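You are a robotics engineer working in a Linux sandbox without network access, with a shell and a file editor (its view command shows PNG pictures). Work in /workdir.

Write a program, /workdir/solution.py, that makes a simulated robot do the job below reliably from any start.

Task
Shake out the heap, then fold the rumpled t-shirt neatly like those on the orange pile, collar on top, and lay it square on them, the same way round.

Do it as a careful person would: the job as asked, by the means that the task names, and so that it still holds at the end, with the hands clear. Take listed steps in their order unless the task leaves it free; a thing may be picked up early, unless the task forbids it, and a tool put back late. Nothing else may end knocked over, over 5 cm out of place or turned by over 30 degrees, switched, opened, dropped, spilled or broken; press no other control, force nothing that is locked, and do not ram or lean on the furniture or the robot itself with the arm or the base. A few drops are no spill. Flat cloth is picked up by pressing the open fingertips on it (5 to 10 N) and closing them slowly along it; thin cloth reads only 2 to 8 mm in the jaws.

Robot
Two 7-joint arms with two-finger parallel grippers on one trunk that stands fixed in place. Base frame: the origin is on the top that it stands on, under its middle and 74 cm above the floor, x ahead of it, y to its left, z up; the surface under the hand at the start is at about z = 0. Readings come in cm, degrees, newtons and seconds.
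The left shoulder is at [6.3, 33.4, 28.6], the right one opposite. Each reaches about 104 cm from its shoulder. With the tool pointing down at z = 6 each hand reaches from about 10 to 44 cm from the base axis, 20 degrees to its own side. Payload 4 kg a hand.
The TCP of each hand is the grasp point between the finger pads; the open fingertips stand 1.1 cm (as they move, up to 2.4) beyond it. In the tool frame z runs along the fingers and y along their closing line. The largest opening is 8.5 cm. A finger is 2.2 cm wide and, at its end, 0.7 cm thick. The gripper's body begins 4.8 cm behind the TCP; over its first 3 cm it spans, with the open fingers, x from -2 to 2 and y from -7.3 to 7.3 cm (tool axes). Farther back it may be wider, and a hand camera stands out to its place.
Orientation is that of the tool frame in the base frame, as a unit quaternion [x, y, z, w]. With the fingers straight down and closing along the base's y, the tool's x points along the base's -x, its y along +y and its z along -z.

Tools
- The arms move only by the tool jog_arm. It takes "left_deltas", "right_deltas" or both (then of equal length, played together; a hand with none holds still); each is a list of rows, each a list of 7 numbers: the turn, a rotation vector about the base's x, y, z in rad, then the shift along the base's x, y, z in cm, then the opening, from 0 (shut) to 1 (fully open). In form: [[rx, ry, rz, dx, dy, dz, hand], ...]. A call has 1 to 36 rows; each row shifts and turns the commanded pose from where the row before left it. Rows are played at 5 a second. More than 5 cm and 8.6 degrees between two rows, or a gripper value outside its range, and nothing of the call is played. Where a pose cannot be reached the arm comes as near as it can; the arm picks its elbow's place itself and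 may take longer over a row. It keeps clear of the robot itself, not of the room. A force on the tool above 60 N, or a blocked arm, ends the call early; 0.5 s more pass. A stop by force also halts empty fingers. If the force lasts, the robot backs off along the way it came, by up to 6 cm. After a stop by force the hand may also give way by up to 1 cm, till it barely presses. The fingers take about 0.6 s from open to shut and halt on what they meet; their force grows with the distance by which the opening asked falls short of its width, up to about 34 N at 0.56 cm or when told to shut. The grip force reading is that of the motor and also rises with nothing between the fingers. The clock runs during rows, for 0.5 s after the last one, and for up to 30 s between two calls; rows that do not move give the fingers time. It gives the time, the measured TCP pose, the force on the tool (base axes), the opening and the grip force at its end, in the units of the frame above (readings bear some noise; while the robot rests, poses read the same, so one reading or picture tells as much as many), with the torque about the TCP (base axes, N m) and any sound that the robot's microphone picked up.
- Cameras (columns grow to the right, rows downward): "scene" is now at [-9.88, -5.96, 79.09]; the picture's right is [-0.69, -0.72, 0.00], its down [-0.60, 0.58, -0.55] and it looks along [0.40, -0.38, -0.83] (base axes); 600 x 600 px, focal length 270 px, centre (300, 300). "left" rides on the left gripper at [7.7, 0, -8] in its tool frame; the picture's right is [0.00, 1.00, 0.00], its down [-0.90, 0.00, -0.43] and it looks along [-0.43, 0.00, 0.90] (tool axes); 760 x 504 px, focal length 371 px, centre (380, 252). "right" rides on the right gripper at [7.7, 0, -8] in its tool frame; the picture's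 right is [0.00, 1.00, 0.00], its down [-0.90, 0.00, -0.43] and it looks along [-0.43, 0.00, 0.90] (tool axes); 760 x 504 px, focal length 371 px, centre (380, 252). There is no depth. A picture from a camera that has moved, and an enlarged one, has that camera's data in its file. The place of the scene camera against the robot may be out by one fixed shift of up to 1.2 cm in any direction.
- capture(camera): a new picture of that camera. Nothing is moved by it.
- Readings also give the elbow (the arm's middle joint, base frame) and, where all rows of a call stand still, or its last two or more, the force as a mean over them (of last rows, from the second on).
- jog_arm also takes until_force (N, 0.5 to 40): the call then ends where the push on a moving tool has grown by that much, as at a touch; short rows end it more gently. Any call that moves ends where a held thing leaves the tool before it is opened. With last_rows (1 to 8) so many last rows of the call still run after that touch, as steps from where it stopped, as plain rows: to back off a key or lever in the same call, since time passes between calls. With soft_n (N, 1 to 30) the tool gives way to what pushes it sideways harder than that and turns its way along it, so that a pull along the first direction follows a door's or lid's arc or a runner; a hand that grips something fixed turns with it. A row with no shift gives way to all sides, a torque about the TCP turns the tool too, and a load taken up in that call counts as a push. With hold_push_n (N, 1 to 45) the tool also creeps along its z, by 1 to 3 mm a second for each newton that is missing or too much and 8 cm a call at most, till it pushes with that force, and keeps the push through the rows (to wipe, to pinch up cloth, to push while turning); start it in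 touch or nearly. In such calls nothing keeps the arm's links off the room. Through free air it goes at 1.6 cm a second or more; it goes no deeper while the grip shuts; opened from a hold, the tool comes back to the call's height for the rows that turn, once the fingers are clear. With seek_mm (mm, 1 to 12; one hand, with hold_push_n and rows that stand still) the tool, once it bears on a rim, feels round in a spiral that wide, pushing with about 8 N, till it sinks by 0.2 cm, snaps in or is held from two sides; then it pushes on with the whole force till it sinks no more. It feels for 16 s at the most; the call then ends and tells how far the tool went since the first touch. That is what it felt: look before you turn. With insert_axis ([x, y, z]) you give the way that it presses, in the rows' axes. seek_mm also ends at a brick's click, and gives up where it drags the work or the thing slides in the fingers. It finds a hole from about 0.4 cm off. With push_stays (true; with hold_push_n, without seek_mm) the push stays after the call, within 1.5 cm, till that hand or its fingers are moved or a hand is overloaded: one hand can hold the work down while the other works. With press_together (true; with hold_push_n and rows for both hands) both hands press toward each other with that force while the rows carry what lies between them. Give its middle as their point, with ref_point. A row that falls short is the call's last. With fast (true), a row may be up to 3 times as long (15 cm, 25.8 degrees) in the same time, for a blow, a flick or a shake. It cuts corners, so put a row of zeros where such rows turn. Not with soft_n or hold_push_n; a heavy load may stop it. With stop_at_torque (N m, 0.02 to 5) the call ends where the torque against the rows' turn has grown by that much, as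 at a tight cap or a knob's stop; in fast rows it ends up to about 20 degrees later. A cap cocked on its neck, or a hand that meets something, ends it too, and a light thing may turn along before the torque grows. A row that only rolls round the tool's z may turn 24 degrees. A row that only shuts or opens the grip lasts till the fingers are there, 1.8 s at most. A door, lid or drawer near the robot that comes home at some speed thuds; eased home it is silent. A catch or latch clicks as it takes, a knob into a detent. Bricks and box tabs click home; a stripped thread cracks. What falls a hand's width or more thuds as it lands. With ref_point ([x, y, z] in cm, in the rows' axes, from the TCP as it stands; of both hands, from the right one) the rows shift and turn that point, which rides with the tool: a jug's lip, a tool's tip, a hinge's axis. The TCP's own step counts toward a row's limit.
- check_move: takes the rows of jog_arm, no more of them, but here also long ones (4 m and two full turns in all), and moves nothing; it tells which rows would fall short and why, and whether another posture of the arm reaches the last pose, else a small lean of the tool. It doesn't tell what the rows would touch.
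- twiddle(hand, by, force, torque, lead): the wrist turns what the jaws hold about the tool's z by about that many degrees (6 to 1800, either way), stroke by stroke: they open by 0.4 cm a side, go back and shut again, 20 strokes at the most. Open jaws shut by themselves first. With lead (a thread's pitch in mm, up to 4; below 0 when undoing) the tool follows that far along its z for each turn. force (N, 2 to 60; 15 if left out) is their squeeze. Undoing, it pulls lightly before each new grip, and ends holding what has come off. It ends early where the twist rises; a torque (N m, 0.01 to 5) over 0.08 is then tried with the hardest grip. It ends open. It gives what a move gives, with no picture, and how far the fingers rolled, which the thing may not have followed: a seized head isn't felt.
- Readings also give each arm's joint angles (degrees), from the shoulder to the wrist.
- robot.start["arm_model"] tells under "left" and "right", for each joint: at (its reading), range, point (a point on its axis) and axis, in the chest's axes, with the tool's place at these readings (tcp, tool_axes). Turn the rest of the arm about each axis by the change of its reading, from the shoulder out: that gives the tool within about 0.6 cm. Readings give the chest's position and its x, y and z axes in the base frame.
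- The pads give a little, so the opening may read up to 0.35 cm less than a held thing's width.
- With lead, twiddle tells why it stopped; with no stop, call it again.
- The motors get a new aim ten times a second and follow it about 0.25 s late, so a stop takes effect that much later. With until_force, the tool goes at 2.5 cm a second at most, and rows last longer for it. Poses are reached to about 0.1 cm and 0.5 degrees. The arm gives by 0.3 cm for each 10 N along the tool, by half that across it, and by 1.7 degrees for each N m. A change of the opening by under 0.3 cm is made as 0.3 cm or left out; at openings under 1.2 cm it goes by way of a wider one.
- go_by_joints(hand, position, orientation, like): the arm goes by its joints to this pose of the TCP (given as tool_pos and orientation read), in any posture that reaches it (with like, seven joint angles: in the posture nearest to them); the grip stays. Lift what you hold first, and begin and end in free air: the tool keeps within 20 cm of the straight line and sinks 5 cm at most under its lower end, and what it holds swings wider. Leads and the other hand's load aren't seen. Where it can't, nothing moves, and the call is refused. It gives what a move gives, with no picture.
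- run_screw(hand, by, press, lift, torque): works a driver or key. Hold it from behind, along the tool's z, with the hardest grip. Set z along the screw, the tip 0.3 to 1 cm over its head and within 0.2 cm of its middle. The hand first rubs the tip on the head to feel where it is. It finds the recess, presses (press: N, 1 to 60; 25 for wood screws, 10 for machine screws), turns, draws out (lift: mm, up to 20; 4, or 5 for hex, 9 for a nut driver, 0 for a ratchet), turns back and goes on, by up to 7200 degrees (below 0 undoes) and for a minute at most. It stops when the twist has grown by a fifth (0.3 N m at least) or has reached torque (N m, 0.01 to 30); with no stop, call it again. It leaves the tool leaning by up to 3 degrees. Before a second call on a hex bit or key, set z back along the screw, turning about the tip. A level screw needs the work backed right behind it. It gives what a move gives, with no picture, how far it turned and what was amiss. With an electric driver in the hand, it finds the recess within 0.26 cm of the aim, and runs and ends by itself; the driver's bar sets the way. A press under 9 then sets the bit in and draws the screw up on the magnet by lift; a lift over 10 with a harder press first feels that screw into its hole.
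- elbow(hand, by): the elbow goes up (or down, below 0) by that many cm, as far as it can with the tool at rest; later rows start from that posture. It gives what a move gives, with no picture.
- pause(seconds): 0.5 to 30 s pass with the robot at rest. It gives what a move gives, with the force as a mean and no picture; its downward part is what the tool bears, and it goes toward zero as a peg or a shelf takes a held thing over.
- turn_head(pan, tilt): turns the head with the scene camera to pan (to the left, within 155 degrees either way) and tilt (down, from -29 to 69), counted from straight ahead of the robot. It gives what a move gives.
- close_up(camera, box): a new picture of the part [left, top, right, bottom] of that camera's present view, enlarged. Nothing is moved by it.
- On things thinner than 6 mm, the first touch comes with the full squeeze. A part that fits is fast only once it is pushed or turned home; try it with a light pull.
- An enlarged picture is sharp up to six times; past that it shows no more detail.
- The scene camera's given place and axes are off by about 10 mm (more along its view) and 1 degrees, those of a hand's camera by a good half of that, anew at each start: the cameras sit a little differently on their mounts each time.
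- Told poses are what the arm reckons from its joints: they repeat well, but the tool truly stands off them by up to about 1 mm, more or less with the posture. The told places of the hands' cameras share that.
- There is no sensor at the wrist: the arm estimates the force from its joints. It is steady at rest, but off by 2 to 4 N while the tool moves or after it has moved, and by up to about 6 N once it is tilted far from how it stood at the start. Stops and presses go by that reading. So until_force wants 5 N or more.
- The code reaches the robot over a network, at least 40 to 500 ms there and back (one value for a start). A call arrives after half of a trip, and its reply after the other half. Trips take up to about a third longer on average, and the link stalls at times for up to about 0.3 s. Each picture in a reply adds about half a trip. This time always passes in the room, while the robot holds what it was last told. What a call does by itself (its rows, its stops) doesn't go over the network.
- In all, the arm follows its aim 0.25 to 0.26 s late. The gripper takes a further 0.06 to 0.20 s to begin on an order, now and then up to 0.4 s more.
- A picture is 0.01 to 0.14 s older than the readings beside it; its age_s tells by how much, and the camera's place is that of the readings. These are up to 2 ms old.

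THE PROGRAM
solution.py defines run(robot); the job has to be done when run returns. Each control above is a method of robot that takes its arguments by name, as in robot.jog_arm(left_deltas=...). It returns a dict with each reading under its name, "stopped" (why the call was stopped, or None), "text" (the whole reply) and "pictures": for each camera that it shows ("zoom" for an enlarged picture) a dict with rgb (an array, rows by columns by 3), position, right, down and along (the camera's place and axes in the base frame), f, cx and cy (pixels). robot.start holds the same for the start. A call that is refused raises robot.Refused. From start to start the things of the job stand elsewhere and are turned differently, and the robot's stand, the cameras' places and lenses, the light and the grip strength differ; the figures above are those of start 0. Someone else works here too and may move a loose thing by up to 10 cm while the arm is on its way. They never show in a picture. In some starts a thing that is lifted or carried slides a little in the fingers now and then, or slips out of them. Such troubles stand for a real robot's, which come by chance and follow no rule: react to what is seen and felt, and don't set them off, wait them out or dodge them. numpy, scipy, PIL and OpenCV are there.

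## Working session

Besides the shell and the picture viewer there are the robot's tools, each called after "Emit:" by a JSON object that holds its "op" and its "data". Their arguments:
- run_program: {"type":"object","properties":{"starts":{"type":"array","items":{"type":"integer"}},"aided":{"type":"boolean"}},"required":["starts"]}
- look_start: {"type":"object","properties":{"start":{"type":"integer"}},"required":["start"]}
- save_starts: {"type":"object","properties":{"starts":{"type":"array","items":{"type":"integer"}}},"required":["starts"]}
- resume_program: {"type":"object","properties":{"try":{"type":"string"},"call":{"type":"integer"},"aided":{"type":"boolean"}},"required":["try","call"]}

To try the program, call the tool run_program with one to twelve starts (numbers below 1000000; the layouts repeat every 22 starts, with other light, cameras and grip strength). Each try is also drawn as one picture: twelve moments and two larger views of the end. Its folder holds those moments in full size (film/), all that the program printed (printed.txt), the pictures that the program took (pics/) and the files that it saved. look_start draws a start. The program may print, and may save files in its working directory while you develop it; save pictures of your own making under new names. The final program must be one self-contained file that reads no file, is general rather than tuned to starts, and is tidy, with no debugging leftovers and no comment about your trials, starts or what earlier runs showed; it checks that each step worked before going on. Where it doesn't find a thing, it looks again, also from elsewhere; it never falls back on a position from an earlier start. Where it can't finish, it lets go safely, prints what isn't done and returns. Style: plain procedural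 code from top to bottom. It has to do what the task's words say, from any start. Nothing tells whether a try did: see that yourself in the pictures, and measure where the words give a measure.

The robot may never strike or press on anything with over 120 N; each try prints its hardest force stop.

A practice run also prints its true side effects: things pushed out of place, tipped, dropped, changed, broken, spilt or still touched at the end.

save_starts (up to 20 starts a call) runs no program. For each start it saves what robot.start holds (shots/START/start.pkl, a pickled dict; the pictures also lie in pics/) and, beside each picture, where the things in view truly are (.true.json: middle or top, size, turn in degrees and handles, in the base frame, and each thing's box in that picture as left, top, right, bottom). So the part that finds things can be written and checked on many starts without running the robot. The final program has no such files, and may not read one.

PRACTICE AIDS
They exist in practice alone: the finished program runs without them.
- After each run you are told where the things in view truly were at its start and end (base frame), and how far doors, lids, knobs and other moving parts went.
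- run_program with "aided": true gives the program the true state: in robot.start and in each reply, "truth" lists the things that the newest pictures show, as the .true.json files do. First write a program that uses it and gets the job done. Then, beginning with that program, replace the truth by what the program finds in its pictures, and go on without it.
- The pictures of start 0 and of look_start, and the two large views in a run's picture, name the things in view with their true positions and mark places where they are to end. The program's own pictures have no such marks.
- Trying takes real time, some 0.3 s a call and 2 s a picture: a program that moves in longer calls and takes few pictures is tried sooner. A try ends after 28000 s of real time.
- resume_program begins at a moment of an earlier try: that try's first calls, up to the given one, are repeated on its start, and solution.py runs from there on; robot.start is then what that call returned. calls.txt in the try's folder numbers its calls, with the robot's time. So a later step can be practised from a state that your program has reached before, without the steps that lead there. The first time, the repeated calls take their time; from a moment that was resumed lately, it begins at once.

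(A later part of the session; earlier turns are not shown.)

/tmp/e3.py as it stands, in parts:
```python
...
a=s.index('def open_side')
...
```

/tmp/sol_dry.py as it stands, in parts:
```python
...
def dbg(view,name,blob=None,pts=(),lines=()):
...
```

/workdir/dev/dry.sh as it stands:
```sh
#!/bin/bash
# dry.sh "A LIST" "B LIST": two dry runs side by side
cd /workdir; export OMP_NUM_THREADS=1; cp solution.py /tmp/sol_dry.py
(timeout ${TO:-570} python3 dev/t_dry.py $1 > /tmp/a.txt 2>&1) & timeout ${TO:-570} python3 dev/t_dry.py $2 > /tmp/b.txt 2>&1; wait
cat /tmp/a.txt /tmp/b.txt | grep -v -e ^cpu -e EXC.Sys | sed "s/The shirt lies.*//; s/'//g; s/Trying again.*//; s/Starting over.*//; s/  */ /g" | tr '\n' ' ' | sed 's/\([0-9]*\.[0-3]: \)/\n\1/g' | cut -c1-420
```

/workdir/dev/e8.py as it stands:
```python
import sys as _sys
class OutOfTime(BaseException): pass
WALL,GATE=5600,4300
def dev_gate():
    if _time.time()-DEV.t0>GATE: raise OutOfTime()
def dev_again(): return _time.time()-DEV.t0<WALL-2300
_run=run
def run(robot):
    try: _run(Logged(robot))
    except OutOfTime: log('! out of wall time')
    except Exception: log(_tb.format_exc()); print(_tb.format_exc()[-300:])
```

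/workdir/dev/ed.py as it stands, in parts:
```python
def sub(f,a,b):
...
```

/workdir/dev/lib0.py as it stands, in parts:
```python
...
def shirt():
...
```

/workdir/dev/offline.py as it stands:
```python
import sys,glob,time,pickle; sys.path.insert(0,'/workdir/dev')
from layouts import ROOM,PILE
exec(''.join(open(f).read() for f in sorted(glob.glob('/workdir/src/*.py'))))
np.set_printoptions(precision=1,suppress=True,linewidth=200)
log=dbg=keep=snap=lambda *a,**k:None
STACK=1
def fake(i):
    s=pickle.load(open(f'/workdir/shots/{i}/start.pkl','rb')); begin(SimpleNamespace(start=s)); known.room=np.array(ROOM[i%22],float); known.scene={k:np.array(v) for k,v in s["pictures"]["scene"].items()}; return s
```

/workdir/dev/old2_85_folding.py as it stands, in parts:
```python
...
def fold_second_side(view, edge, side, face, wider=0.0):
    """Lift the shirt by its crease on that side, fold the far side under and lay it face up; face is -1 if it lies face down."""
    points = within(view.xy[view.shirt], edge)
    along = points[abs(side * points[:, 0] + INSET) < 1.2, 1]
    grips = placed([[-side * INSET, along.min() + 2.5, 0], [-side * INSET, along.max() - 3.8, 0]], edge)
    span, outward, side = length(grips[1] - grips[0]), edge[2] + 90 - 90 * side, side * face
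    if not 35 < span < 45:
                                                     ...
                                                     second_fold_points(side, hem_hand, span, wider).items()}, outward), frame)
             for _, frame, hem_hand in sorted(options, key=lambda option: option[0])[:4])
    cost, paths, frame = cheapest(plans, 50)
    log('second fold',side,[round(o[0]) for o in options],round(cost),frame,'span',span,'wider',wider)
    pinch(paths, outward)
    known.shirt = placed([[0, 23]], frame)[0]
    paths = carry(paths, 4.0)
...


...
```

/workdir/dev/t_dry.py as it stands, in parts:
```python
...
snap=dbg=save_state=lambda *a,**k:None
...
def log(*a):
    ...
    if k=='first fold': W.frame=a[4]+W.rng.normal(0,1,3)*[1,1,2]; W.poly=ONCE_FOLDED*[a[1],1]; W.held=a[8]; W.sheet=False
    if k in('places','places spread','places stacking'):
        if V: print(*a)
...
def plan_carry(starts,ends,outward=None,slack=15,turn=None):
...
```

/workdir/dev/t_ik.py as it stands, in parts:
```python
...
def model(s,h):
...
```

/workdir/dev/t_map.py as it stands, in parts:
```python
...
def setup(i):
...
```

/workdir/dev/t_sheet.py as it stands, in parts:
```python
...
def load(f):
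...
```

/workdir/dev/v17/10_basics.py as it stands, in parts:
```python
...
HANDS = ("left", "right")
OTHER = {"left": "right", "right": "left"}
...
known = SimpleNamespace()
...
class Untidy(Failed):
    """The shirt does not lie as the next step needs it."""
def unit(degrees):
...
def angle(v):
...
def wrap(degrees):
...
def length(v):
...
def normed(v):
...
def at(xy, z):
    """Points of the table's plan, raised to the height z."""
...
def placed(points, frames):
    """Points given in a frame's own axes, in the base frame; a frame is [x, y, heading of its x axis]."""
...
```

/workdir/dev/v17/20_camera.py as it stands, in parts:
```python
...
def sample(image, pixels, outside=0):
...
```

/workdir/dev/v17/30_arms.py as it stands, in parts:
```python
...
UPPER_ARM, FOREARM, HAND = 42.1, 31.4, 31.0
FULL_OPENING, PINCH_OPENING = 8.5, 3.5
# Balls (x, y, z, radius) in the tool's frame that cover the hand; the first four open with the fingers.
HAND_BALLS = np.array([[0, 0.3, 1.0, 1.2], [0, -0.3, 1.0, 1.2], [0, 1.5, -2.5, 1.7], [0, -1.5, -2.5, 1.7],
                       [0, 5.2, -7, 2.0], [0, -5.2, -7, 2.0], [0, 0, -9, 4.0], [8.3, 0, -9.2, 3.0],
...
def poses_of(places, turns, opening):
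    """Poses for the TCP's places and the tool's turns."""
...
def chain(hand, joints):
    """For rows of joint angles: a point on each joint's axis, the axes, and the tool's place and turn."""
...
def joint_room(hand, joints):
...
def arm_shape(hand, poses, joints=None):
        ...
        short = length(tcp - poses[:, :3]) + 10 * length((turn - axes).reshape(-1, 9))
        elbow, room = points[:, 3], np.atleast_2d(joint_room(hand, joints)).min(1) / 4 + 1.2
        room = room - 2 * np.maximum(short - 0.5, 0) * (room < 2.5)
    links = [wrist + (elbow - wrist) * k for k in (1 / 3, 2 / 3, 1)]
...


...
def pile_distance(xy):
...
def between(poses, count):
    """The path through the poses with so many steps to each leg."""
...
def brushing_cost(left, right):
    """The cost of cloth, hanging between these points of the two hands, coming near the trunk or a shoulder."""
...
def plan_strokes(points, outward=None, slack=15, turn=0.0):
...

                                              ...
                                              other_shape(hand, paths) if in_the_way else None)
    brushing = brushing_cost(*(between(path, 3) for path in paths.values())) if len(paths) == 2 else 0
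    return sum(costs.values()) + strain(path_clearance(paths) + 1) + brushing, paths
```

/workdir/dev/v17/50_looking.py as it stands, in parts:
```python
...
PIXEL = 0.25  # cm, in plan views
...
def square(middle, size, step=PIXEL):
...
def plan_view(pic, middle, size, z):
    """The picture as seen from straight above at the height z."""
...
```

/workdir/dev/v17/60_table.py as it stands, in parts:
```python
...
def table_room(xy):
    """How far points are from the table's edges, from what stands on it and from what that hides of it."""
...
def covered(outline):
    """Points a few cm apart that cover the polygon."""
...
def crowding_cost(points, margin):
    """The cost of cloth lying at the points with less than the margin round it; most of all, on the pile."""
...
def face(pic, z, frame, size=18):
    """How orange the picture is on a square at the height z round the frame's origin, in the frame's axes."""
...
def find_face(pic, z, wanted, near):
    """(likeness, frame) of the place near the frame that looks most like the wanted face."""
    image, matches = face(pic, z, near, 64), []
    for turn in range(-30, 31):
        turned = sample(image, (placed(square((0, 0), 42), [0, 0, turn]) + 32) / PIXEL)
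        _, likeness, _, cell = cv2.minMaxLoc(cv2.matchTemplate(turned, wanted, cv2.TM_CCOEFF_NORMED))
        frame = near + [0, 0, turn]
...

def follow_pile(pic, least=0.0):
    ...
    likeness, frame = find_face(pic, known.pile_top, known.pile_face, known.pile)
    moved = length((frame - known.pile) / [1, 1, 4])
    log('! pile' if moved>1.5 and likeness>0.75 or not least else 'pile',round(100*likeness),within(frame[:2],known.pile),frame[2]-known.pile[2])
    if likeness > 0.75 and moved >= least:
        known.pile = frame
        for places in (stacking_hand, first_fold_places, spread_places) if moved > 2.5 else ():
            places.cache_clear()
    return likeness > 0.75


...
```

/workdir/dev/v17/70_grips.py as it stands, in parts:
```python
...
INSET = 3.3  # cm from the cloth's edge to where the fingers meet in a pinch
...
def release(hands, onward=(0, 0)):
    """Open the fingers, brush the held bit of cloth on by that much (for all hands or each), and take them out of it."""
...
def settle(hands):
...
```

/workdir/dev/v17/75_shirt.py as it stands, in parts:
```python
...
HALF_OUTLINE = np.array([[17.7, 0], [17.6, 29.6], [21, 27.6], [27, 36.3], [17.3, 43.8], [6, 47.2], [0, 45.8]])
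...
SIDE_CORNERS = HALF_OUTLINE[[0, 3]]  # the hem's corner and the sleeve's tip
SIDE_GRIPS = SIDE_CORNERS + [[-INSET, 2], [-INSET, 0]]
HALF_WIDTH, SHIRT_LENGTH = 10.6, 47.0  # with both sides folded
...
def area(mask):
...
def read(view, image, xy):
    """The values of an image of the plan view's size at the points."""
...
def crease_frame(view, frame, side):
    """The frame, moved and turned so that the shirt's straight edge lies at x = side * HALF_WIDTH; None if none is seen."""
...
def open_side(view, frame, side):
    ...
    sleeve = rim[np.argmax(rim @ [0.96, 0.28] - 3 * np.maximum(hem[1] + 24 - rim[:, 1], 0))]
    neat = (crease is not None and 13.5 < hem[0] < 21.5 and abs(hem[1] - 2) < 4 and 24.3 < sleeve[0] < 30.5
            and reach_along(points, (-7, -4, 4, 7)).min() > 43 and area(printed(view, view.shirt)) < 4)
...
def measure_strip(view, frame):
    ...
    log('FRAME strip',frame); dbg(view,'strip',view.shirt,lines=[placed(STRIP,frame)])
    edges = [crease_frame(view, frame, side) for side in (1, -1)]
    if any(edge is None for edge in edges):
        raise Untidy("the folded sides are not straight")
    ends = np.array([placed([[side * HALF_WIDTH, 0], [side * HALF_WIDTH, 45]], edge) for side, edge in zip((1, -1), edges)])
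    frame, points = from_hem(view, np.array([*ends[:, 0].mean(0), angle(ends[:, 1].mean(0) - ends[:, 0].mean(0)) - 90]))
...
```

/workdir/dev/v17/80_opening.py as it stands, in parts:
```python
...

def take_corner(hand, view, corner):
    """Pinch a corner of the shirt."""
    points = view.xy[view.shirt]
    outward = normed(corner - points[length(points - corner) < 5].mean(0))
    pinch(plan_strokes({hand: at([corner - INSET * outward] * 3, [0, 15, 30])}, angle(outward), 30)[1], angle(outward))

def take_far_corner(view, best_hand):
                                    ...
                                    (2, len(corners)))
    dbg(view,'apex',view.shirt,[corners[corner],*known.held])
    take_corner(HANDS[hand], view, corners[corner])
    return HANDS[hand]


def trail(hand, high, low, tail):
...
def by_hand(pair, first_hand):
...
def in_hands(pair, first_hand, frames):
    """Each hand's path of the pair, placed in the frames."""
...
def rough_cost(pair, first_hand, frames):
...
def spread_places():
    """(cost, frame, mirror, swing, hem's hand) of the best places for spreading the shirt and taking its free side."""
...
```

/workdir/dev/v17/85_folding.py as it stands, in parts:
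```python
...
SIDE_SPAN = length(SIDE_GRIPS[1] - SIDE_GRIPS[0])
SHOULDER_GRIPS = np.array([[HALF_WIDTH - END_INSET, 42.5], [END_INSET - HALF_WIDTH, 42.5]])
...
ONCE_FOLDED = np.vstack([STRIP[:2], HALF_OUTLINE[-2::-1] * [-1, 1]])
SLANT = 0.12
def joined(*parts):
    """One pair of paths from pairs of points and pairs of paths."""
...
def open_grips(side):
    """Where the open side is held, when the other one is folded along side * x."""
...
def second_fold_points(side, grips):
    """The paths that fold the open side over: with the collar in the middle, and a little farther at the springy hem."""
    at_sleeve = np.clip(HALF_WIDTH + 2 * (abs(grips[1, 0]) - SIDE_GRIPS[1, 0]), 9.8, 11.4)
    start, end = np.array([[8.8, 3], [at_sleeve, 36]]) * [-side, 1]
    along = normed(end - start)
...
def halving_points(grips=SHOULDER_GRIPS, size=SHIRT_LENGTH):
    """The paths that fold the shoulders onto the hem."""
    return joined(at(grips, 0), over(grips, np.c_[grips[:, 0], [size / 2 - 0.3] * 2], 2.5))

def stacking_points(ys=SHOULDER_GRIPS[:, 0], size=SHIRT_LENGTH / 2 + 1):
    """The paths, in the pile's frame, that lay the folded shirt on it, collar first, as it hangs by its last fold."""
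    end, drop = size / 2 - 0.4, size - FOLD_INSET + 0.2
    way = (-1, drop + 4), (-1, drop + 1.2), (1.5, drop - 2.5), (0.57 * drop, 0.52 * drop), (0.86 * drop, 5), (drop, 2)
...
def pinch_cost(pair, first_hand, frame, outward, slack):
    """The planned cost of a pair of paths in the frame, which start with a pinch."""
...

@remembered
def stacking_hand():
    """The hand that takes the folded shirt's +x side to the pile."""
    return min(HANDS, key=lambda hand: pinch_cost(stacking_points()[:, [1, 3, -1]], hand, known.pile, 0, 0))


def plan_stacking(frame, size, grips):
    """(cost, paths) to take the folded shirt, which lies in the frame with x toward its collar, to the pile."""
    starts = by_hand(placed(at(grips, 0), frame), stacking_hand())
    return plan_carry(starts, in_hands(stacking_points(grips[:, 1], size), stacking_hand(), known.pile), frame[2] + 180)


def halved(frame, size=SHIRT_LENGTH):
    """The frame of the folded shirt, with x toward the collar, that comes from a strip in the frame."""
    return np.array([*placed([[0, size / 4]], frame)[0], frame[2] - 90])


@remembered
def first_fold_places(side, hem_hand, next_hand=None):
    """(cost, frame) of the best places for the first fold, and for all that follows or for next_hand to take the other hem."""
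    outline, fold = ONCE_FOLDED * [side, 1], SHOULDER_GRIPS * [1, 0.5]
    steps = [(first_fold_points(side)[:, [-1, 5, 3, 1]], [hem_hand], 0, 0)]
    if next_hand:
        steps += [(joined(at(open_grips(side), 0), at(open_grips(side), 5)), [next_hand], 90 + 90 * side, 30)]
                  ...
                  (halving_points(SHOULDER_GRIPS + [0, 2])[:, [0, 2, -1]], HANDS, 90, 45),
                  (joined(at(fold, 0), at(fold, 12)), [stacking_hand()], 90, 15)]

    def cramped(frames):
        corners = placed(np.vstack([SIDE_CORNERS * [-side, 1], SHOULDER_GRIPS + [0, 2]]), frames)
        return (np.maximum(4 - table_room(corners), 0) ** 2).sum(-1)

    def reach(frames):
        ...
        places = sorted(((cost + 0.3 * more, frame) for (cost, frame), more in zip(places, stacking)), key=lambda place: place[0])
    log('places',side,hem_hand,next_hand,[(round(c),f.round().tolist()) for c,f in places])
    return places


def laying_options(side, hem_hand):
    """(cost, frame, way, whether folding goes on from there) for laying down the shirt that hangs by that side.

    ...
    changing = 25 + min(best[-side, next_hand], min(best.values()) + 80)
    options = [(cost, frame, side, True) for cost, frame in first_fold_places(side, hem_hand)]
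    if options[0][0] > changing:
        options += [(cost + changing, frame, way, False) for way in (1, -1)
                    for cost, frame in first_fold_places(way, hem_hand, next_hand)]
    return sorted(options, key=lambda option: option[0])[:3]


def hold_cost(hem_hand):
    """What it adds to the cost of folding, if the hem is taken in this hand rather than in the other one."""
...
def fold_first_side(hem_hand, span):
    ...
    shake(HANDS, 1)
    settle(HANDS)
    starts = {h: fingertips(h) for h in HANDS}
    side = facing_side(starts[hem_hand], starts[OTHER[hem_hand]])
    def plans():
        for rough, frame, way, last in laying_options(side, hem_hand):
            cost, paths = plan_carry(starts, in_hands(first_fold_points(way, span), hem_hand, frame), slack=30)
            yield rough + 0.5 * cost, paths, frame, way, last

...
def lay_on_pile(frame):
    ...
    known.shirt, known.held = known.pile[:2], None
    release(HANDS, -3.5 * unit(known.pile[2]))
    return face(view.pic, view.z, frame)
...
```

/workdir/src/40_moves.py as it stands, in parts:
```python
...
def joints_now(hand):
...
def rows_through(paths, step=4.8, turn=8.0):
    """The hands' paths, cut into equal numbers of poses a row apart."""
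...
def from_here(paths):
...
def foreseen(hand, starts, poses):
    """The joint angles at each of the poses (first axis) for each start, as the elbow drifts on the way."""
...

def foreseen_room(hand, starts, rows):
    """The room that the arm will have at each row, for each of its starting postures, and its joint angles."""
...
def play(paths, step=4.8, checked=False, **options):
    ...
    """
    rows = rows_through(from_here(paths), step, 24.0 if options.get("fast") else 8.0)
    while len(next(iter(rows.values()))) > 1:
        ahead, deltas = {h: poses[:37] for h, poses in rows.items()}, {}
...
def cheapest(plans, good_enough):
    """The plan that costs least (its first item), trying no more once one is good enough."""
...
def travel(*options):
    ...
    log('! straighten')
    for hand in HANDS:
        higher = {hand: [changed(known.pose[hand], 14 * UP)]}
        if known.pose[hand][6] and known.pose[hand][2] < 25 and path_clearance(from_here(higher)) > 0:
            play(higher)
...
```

View /workdir/view/m.png

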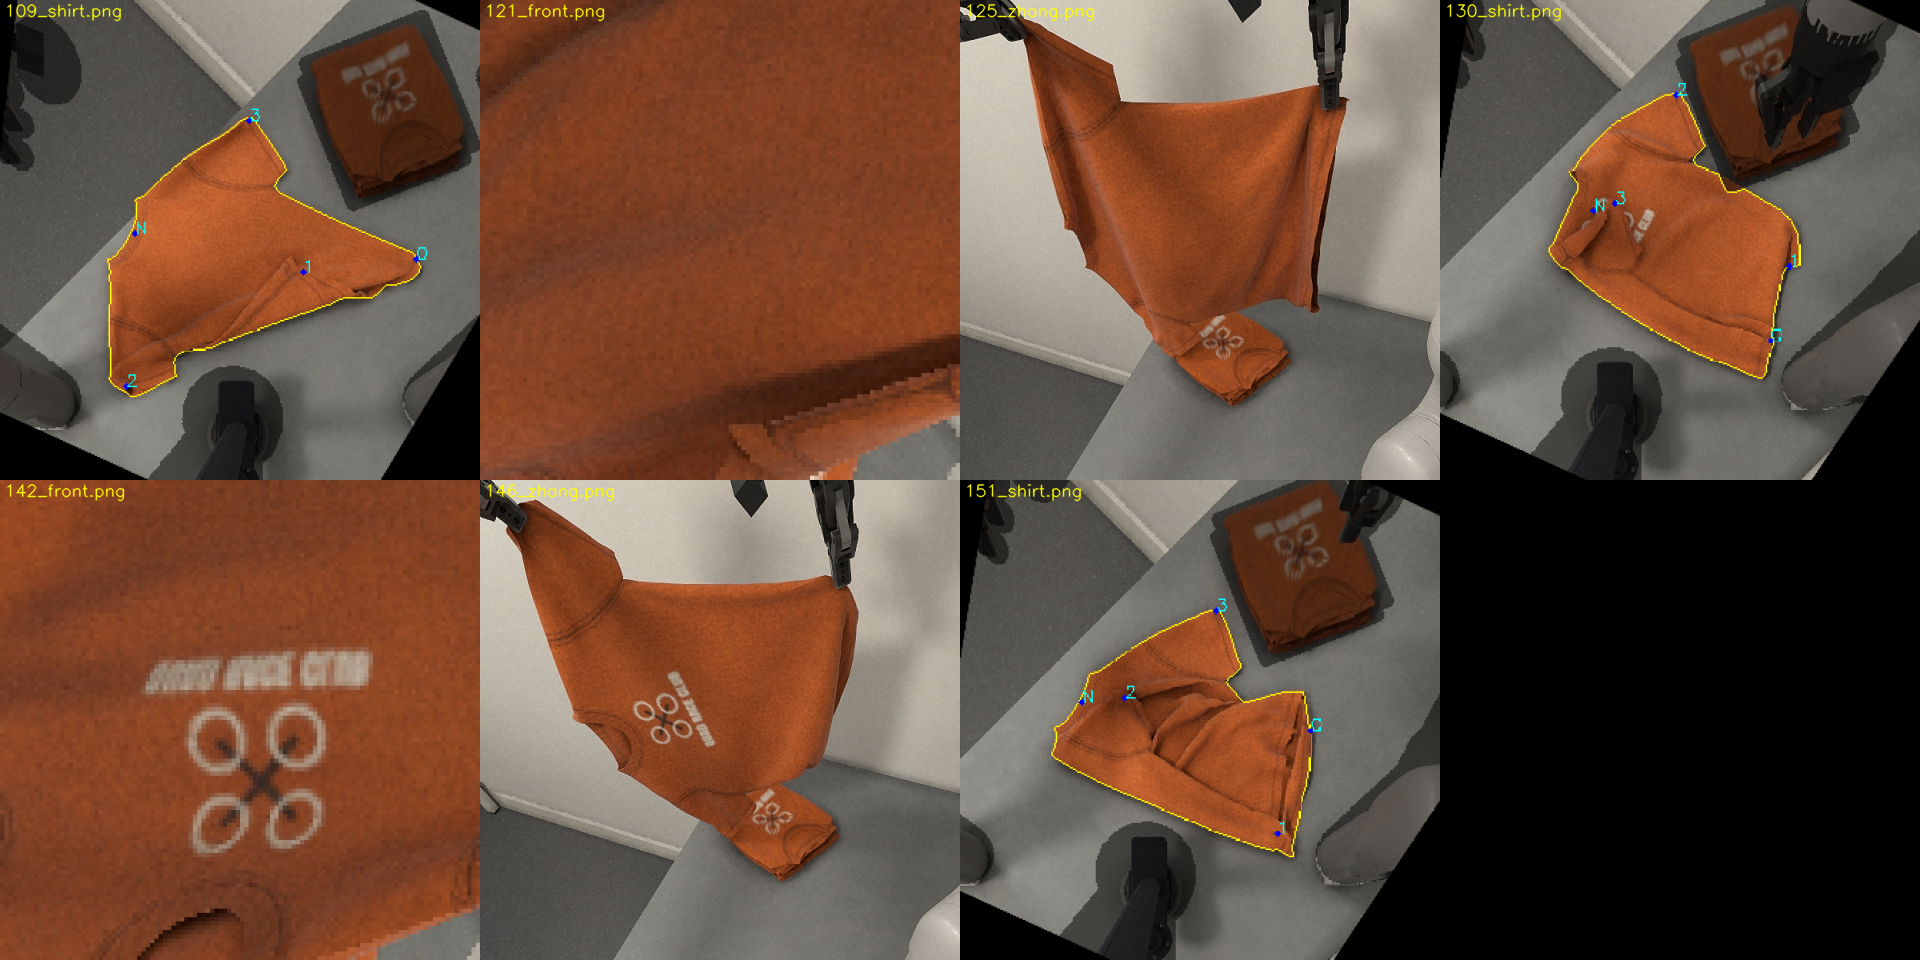

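```bash
cd /workdir; cat dev/ed.py; cat > /tmp/p1.py <<'E'
exec(open('/workdir/dev/ed.py').read())
sub('60','''    image, matches = face(pic, z, near, 64), []
    for turn in range(-30, 31):
        turned = sample(image, (placed(square((0, 0), 42), [0, 0, turn]) + 32) / PIXEL)
''','''    image, grid, matches = face(pic, z, near, 64), square((0, 0), 42), []
    grain = 0.03 * np.random.default_rng(0).random(grid.shape[:2], np.float32)  # a blank area would match anything
    for turn in range(-30, 31):
        turned = sample(image, (placed(grid, [0, 0, turn]) + 32) / PIXEL) + grain
''')
sub('60','''    moved = length((frame - known.pile) / [1, 1, 4])
''','''    moved = length((frame - known.pile) / [1, 1, 4])
    seen = likeness > 0.75 and plan_view(pic, frame, 16, known.pile_top).seen.mean() > 0.9
''')
sub('60',"if moved>1.5 and likeness>0.75 or","if moved>1.5 and seen or")
sub('60',"    if likeness > 0.75 and moved >= least:","    if seen and moved >= least:")
sub('60',"    return likeness > 0.75\n","    return seen\n")
sub('75',"13.5 < hem[0]","12.2 < hem[0]")
sub('85',"    start, end = np.array([[8.8, 3], [at_sleeve, 36]])","    at_hem = np.clip(abs(grips[0, 0]) + INSET - 5.8, 7.2, 8.8)\n    start, end = np.array([[at_hem, 3], [at_sleeve, 36]])")
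sub('75','''    edges = [crease_frame(view, frame, side) for side in (1, -1)]
    if any(edge is None for edge in edges):
        raise Untidy("the folded sides are not straight")
''','''    edges = [crease_frame(view, frame, side) for side in (1, -1)]
    edges = [frame if edge is None else edge for edge in edges]
''')
sub('80','''    dbg(view,'apex',view.shirt,[corners[corner],*known.held])
    take_corner(HANDS[hand], view, corners[corner])
''','''    dbg(view,'apex',view.shirt,[corners[corner],*known.held])
    sight = normed(middle - view.pic["position"][:2])
    hidden = 3.5 * max(normed(corners[corner] - middle) @ sight, 0) if area(view.shirt) < 850 else 0
    take_corner(HANDS[hand], view, corners[corner], hidden)
''')
sub('80','''def take_corner(hand, view, corner):
    """Pinch a corner of the shirt."""''','''def take_corner(hand, view, corner, hidden=0.0):
    """Pinch a corner of the shirt; hidden is how much bare table (cm) a high corner may cover in the view."""''')
sub('80',"at([corner - INSET * outward] * 3,","at([corner - (INSET + hidden) * outward] * 3,")
sub('40','''def foreseen_room(hand, starts, rows):''','''def off_limits(hand, poses):
    """The poses, drawn back where a joint would come to its limit: for those the arm would swing its elbow about."""
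    joints = foreseen(hand, joints_now(hand), poses)[:, 0]
    places, turns = chain(hand, joints)[2:]
    reached = poses_of(places, Rotation.from_matrix(turns), poses[:, 6])
    reached[:, 3] = poses[:, 3] + wrap(reached[:, 3] - poses[:, 3])
    at_limit = np.r_[False, joint_room(hand, joints[1:]).min(1) < 0.1]
    if at_limit.any(): log('! limit',hand,length(reached[:,:3]-poses[:,:3])[at_limit].max().round(1))
    return np.where(at_limit[:, None], reached, poses)


def foreseen_room(hand, starts, rows):''')
sub('40','''    rows = rows_through(from_here(paths), step, 24.0 if options.get("fast") else 8.0)
''','''    turn = 24.0 if options.get("fast") else 8.0
    rows = rows_through(from_here(paths), step, turn)
    rows = rows_through({h: off_limits(h, poses) for h, poses in rows.items()}, step + 0.1, turn + 0.3)
''')
sub('40','''    for hand in HANDS:
        heading = angle(robot.start''','''    for hand in HANDS:
        model[hand]["range"] = model[hand]["range"] + [JOINT_MARGIN, -JOINT_MARGIN]
        heading = angle(robot.start''')
sub('30',"FULL_OPENING, PINCH_OPENING = 8.5, 3.5\n","FULL_OPENING, PINCH_OPENING = 8.5, 3.5\nJOINT_MARGIN = 2.0  # degrees kept from each joint's limits\n")
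sub('30',".min(1) / 4 + 1.2",".min(1) / 4 + 1.7")
sub('30',"* (room < 2.5)","* (room < 2.5)")
sub('85',"            yield rough + 0.5 * cost, paths, frame, way, last","            yield rough + 0.5 * cost + max(cost - 200, 0), paths, frame, way, last")
sub('85',"key=lambda option: option[0])[:3]\n\n\ndef hold_cost","key=lambda option: option[0])[:4]\n\n\ndef hold_cost")
sub('85','''        return (np.maximum(4 - table_room(corners), 0) ** 2).sum(-1)
''','''        from_pile = pile_distance(placed(landing, frames)).min(-1)
        return (np.maximum(4 - table_room(corners), 0) ** 2).sum(-1) + 3 * np.maximum(2 - from_pile, 0) ** 2
''')
sub('85','''    outline, fold = ONCE_FOLDED * [side, 1], SHOULDER_GRIPS * [1, 0.5]
''','''    outline, fold = ONCE_FOLDED * [side, 1], SHOULDER_GRIPS * [1, 0.5]
    landing = (between(HALF_OUTLINE[:4], 4) + [4, 1]) * [-side, 1]  # where the open side first touches the table
''')
E
python3 /tmp/p1.py; grep -n "def poses_of" -A8 src/30_arms.py | tail -3; bash dev/mk.sh dev/e8.py
cat > dev/t_fp.py <<'E'
exec(open('/workdir/dev/offline.py').read())
for d in sorted(glob.glob(f'/workdir/runs/{sys.argv[1]}_start*')):
    fs=sorted(glob.glob(d+'/view_*_pile.pkl'))
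    if not fs: continue
    pic,_,_,z,_,k=pickle.load(open(fs[0],'rb')); vars(known).update(k); known.pile_face=face(pic,z,known.pile); out=[]
    for f in sorted(glob.glob(d+'/view_*_shirt.pkl')):
        pic=pickle.load(open(f,'rb'))[0]
        l,fr=find_face(pic,known.pile_top,known.pile_face,known.pile); s=plan_view(pic,fr,16,known.pile_top).seen.mean()
        out.append(f'{100*l:.0f}/{10*s:.0f}:{length((fr-known.pile)/[1,1,4]):.1f}')
    print(d[14:],*out)
E
python3 dev/t_fp.py 017
```

```text
def sub(f,a,b):
    f='/workdir/src/'+[x for x in __import__('os').listdir('/workdir/src') if x.startswith(f)][0] if f[0].isdigit() else f
    s=open(f).read(); assert s.count(a)==1,(f,s.count(a),a); open(f,'w').write(s.replace(a,b))
41-
42-
43-def chain(hand, joints):
built
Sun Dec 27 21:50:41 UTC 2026
017_start1 57/9:1.1 48/5:0.4 47/5:0.4 57/9:2.0 97/10:2.1 97/10:4.5 97/10:4.3 97/10:6.4 96/10:7.3 96/10:8.0 96/10:8.8 96/10:8.8 96/10:9.1 96/10:9.6 96/10:10.6
017_start13 98/10:0.4 71/10:0.4 77/9:0.8 69/10:0.4 69/10:0.4 77/10:0.8 69/10:0.4 60/9:0.8 78/10:1.0 97/10:0.4
017_start16 98/10:0.4 69/10:0.3 69/9:0.3 64/9:0.4 59/8:0.6 59/8:0.6 54/7:1.8 98/9:0.4 98/9:0.4 98/10:0.4 98/10:0.4
017_start17 81/10:0.8 53/7:0.4 98/10:0.4 97/10:4.4 97/10:4.4 97/10:3.6 97/10:6.6 87/10:3.9 97/10:6.9 80/9:4.9 97/10:3.8 97/10:6.6
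017_start19 98/10:0.7 98/10:0.7 98/10:0.7 98/10:0.7 98/10:0.7
017_start2 98/10:0.4 70/9:0.4 84/10:0.6 83/10:0.6 98/10:0.4 98/10:0.4 78/10:1.3 98/10:0.4 98/10:0.4
017_start3 57/8:2.1 50/5:1.2 85/10:0.8 95/10:0.8 96/10:0.8 58/10:15.3
017_start5 52/8:1.1 53/8:1.1 53/8:1.1 53/8:1.1 60/9:0.5 58/9:0.6 90/9:0.8 59/9:0.5 58/8:0.6 59/8:0.5 83/10:0.5 97/9:0.6
017_start6 98/10:0.8 53/7:0.9 68/10:0.8 55/8:0.8 57/9:1.0 68/10:0.8 59/9:0.9 51/7:0.6
017_start7 93/10:0.6 56/10:1.3 85/10:0.8 82/10:0.8 82/10:0.8 86/10:0.8 75/10:1.1 79/10:0.7 77/10:0.7
017_start8 45/7:6.1 97/10:0.5 52/5:7.1 97/10:0.5 97/10:0.5 52/10:14.9 91/10:0.6 90/10:0.6
017_start9 97/10:0.4 72/10:0.8 75/10:1.0 57/8:0.8 66/10:0.5 72/10:1.0 69/10:0.5 96/10:0.6
```

```bash
cd /workdir; cat > dev/t_b.py <<'E'
exec(open('/workdir/dev/t_map.py').read().split("\nif __name__")[0])
I=int(sys.argv[1]); setup(I); known.pile_size=np.array([23,21.])
def log(*a):
    if a[0]=='places spread': print(*a)
plan_stacking=lambda *a:(0,None)
D,E=map(float,sys.argv[2:4])
def first_fold_points(side, span=SIDE_SPAN):
    crease = np.array([[-27.5-D, 43], [-27-D, 38.5], [-19-D*.75, 32], [-6-D*.4, 19], [0.3, 9.3]] + [[HALF_WIDTH, 1.5]] * 4)
    flap = np.array([[0, 1]] * 4 + [[0.45, 0.89], [E, (1-E*E)**.5], [0, 0.8], [-0.7, 0.55], [-1, 0]])
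    behind, pair = HALF_WIDTH - crease[:, 0], []
    for x, y in SIDE_GRIPS:
        across, up = (crease + (x - HALF_WIDTH + 0.6) * flap).T
        pair.append(np.c_[side * across, y + SLANT * behind, up + SLANT * (20 - y) * np.minimum(behind / 15, 1)])
    middle = np.mean(pair, 0)
    return middle + normed(pair - middle) * (span - np.linspace(0, 1.5, len(flap)))[:, None] / 2
for side in(1,-1):
      for hem in HANDS:
        c,f=first_fold_places(side,hem)[0]
        fold=SHOULDER_GRIPS*[1,.5]
        best=lambda p:min(HANDS,key=lambda h:rough_cost(p,h,f))
        p2=second_fold_points(side, open_grips(side))[:, [0, 2, -1]]; p3=halving_points()[:, [0, 2, -1]]; p4=joined(at(fold, 0), at(fold, 12))
        steps=[(first_fold_points(side)[:, [-1, 5, 3, 1]], hem, 0, 0),(p2, best(p2), 90 + 90 * side, 30),(p3, best(p3), 90, 45),(p4, stacking_hand(), 90, 15)]
        cr=(np.maximum(4 - table_room(placed(np.vstack([SIDE_CORNERS * [-side, 1], SHOULDER_GRIPS + [0, 2]]), f)), 0) ** 2)
        print('  ',side,hem[0],round(c),f.round(),'ZBSF',[round(pinch_cost(p,h,f,*w)) for p,h,*w in steps],'cramp',cr.round(),'crowd',round(float(crowding_cost(placed(covered(ONCE_FOLDED*[side,1]),f),4))))
if len(sys.argv)>4: spread_places()
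E
export OMP_NUM_THREADS=1; (python3 dev/t_b.py 4 0 0.3 1 > /tmp/a.txt 2>&1 &  python3 dev/t_b.py 4 -3 0.3 > /tmp/b.txt 2>&1; wait); cat /tmp/a.txt /tmp/b.txt
```

```text
   1 l 93 [ 24.  19. 170.] ZBSF [80, 13, 27, 19] cramp [0. 0. 0. 0.] crowd 8
   1 r 370 [ 31. -30. 350.] ZBSF [320, 41, 92, 12] cramp [0. 0. 1. 0.] crowd 5
   -1 l 478 [ 34.  22. 170.] ZBSF [174, 209, 61, 46] cramp [0. 7. 0. 0.] crowd 21
   -1 r 183 [ 25. -21.   6.] ZBSF [156, 28, 38, 59] cramp [0. 2. 0. 0.] crowd 1
places spread [(60, [47.0, -7.0, 90.0], np.int64(1), 22, 'left'), (71, [17.0, 9.0, 70.0], np.int64(-1), 22, 'right'), (71, [43.0, 2.0, 100.0], np.int64(1), 22, 'left'), (74, [15.0, -11.0, 110.0], np.int64(-1), 22, 'left'), (96, [15.0, 33.0, 70.0], np.int64(-1), 22, 'right')]
   1 l 69 [ 24.  19. 174.] ZBSF [44, 22, 44, 11] cramp [0. 0. 0. 0.] crowd 4
   1 r 474 [ 38. -23.  10.] ZBSF [157, 145, 68, 34] cramp [0. 0. 0. 0.] crowd 1
   -1 l 865 [ 27. -20.  10.] ZBSF [1250, 24, 36, 52] cramp [0. 0. 0. 0.] crowd 1
   -1 r 138 [ 27. -24.  10.] ZBSF [57, 24, 43, 56] cramp [0. 0. 0. 0.] crowd 2
```

```bash
cd /workdir; python3 - <<'E'
s=open('src/85_folding.py').read()
a=s.index('def first_fold_points'); b=s.index('    behind, pair =')
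s=s[:a]+'''def first_fold_points(side, tight, span=SIDE_SPAN):
    """The paths that lay down the shirt which hangs by one side, and fold that side over along side * x.

    Unless room is tight, they draw the shirt on a little, which smooths it.
    """
    crease = np.array([[-31.5, 43], [-31, 38.5], [-22, 32], [-7.5, 19], [0.3, 9.3]] + [[HALF_WIDTH, 1.5]] * 4)
    flap = np.array([[0, 1]] * 4 + [[0.45, 0.89], [0.87, 0.5], [0, 0.8], [-0.7, 0.55], [-1, 0]])
    if tight:
        crease[:4, 0] += [3.5, 3.5, 2.5, 1]
        flap[5] = [0.3, 0.95]
'''+s[b:]
a=s.index('@remembered\ndef stacking_hand'); b=s.index('def halved')
s=s[:a]+'''@remembered
def stackers():
    """The hands that take the folded shirt to the pile, first that for its +x side; just one if the other cannot reach it."""
    cost, hand = min((pinch_cost(stacking_points()[:, [1, 3, -1]], hand, known.pile, 0, 0), hand) for hand in HANDS)
    if cost < 300:
        return hand, OTHER[hand]
    return min(HANDS, key=lambda h: length(known.pile[:2] - known.shoulder[h][:2])),


def plan_stacking(frame, size, grips):
    """(cost, paths) to take the folded shirt, which lies in the frame with x toward its collar, to the pile."""
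    turns = [None]
    if len(stackers()) == 1:
        grips, turn = grips.mean(0, keepdims=True), wrap(known.pile[2] - frame[2])
        turns = [turn, turn - 360 * np.sign(turn)]
    starts = by_hand(placed(at(grips, 0), frame), stackers()[0])
    ends = in_hands(stacking_points(grips[:, 1], size), stackers()[0], known.pile)
    return cheapest((plan_carry(starts, ends, frame[2] + 180, 15, turn) for turn in turns), 45)


'''+s[b:]
open('src/85_folding.py','w').write(s)
E
cat > /tmp/p2.py <<'E'
exec(open('/workdir/dev/ed.py').read())
sub('85','''@remembered
def first_fold_places(side, hem_hand, next_hand=None):
    """(cost, frame) of the best places for the first fold, and for all that follows or for next_hand to take the other hem."""
''','''def searched_places(side, hem_hand, next_hand, tight):
    """(cost, frame) of the best places for the first fold, and for all that follows or for next_hand to take the other hem."""
''')
sub('85',"+ [4, 1]) * [-side, 1]","+ [0.5 if tight else 4, 1]) * [-side, 1]")
sub('85',"first_fold_points(side)[:, [-1, 5, 3, 1]]","first_fold_points(side, tight)[:, [-1, 5, 3, 1]]")
sub('85',"at(fold, 12)), [stacking_hand()], 90, 15)]","at(fold, 12)), HANDS if len(stackers()) == 1 else stackers()[:1], 90, 15)]")
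sub('85','''    log('places',side,hem_hand,next_hand,[(round(c),f.round().tolist()) for c,f in places])
    return places
''','''    log('places',side,hem_hand,next_hand,tight,[(round(c),f.round().tolist()) for c,f in places])
    return places


@remembered
def first_fold_places(side, hem_hand, next_hand=None):
    """(cost, frame, whether room is tight) of the best places for the first fold."""
    places = [(cost, frame, False) for cost, frame in searched_places(side, hem_hand, next_hand, False)]
    if places[0][0] > 200:
        places += [(cost + 70, frame, True) for cost, frame in searched_places(side, hem_hand, next_hand, True)]
    return sorted(places, key=lambda place: place[0])[:4]
''')
sub('85','"""(cost, frame, way, whether folding goes on from there) for','"""(cost, frame, tight, way, whether folding goes on) for')
sub('85',"options = [(cost, frame, side, True) for cost, frame in first_fold_places(side, hem_hand)]","options = [(*place, side, True) for place in first_fold_places(side, hem_hand)]")
sub('85','''(cost + changing, frame, way, False) for way in (1, -1)
                    for cost, frame in first''','''(cost + changing, frame, tight, way, False) for way in (1, -1)
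                    for cost, frame, tight in first''')
sub('85',"for rough, frame, way, last in laying_options","for rough, frame, tight, way, last in laying_options")
sub('85',"first_fold_points(way, span), hem_hand, frame), slack=30)\n","first_fold_points(way, tight, span), hem_hand, frame), slack=30)\n            log('  option',round(rough),round(cost),frame,tight,way,last)\n")
sub('85','''    settle(HANDS)
    snap('over',26)''','''    settle(paths)
    snap('over',26)''')
sub('85',"    release(HANDS, -3.5 * unit(known.pile[2]))","    release(paths, -3.5 * unit(known.pile[2]))")
sub('85',"[size / 2 - 0.3] * 2]","[size / 2 - 0.5] * 2]")
sub('85',"end, drop = size / 2 - 0.4,","end, drop = size / 2 - 0.2,")
sub('60',"(stacking_hand, first_fold_places","(stackers, first_fold_places")
sub('30','''    brushing = brushing_cost(*(between(path, 3) for path in paths.values())) if len(paths) == 2 else 0
''','''    held = [between(path, 3) for path in paths.values()]
    brushing = brushing_cost(held[0], held[-1])
''')
E
python3 /tmp/p2.py; grep -n "stacking_hand\|first_fold_points" src/*.py dev/t_dry.py | cut -c1-150; bash dev/mk.sh dev/e8.py; rm -rf /tmp/cache; sed -i "s/if k in('places','places spread','places stacking'):/if k in('places','places spread','places stacking','  option'):/" dev/t_dry.py; V=1 TO=570 bash dev/dry.sh "4.0 4.1" "11.0 11.1" >/dev/null; cut -c1-200 /tmp/a.txt /tmp/b.txt | grep -v "places stacking"
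```

```text
src/85_folding.py:24:def first_fold_points(side, tight, span=SIDE_SPAN):
src/85_folding.py:102:    steps = [(first_fold_points(side, tight)[:, [-1, 5, 3, 1]], [hem_hand], 0, 0)]
src/85_folding.py:215:            cost, paths = plan_carry(starts, in_hands(first_fold_points(way, tight, span), hem_hand, frame), slack=30)
built
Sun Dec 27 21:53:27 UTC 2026
4.0:     EXC AttributeError: 'types.SimpleNamespace' object has no attribute 'seen' [('loosen', 1654), ('find_shirt', 1475), ('follow_pile', 1088)]
cpu 3.6 sim 5.4 resets 0
4.1:     EXC AttributeError: 'types.SimpleNamespace' object has no attribute 'seen' [('loosen', 1654), ('find_shirt', 1475), ('follow_pile', 1088)]
cpu 3.3 sim 5.4 resets 0
11.0:     EXC AttributeError: 'types.SimpleNamespace' object has no attribute 'seen' [('loosen', 1654), ('find_shirt', 1475), ('follow_pile', 1088)]
cpu 3.6 sim 4.8 resets 0
11.1:     EXC AttributeError: 'types.SimpleNamespace' object has no attribute 'seen' [('loosen', 1654), ('find_shirt', 1475), ('follow_pile', 1088)]
cpu 3.6 sim 4.8 resets 0
```

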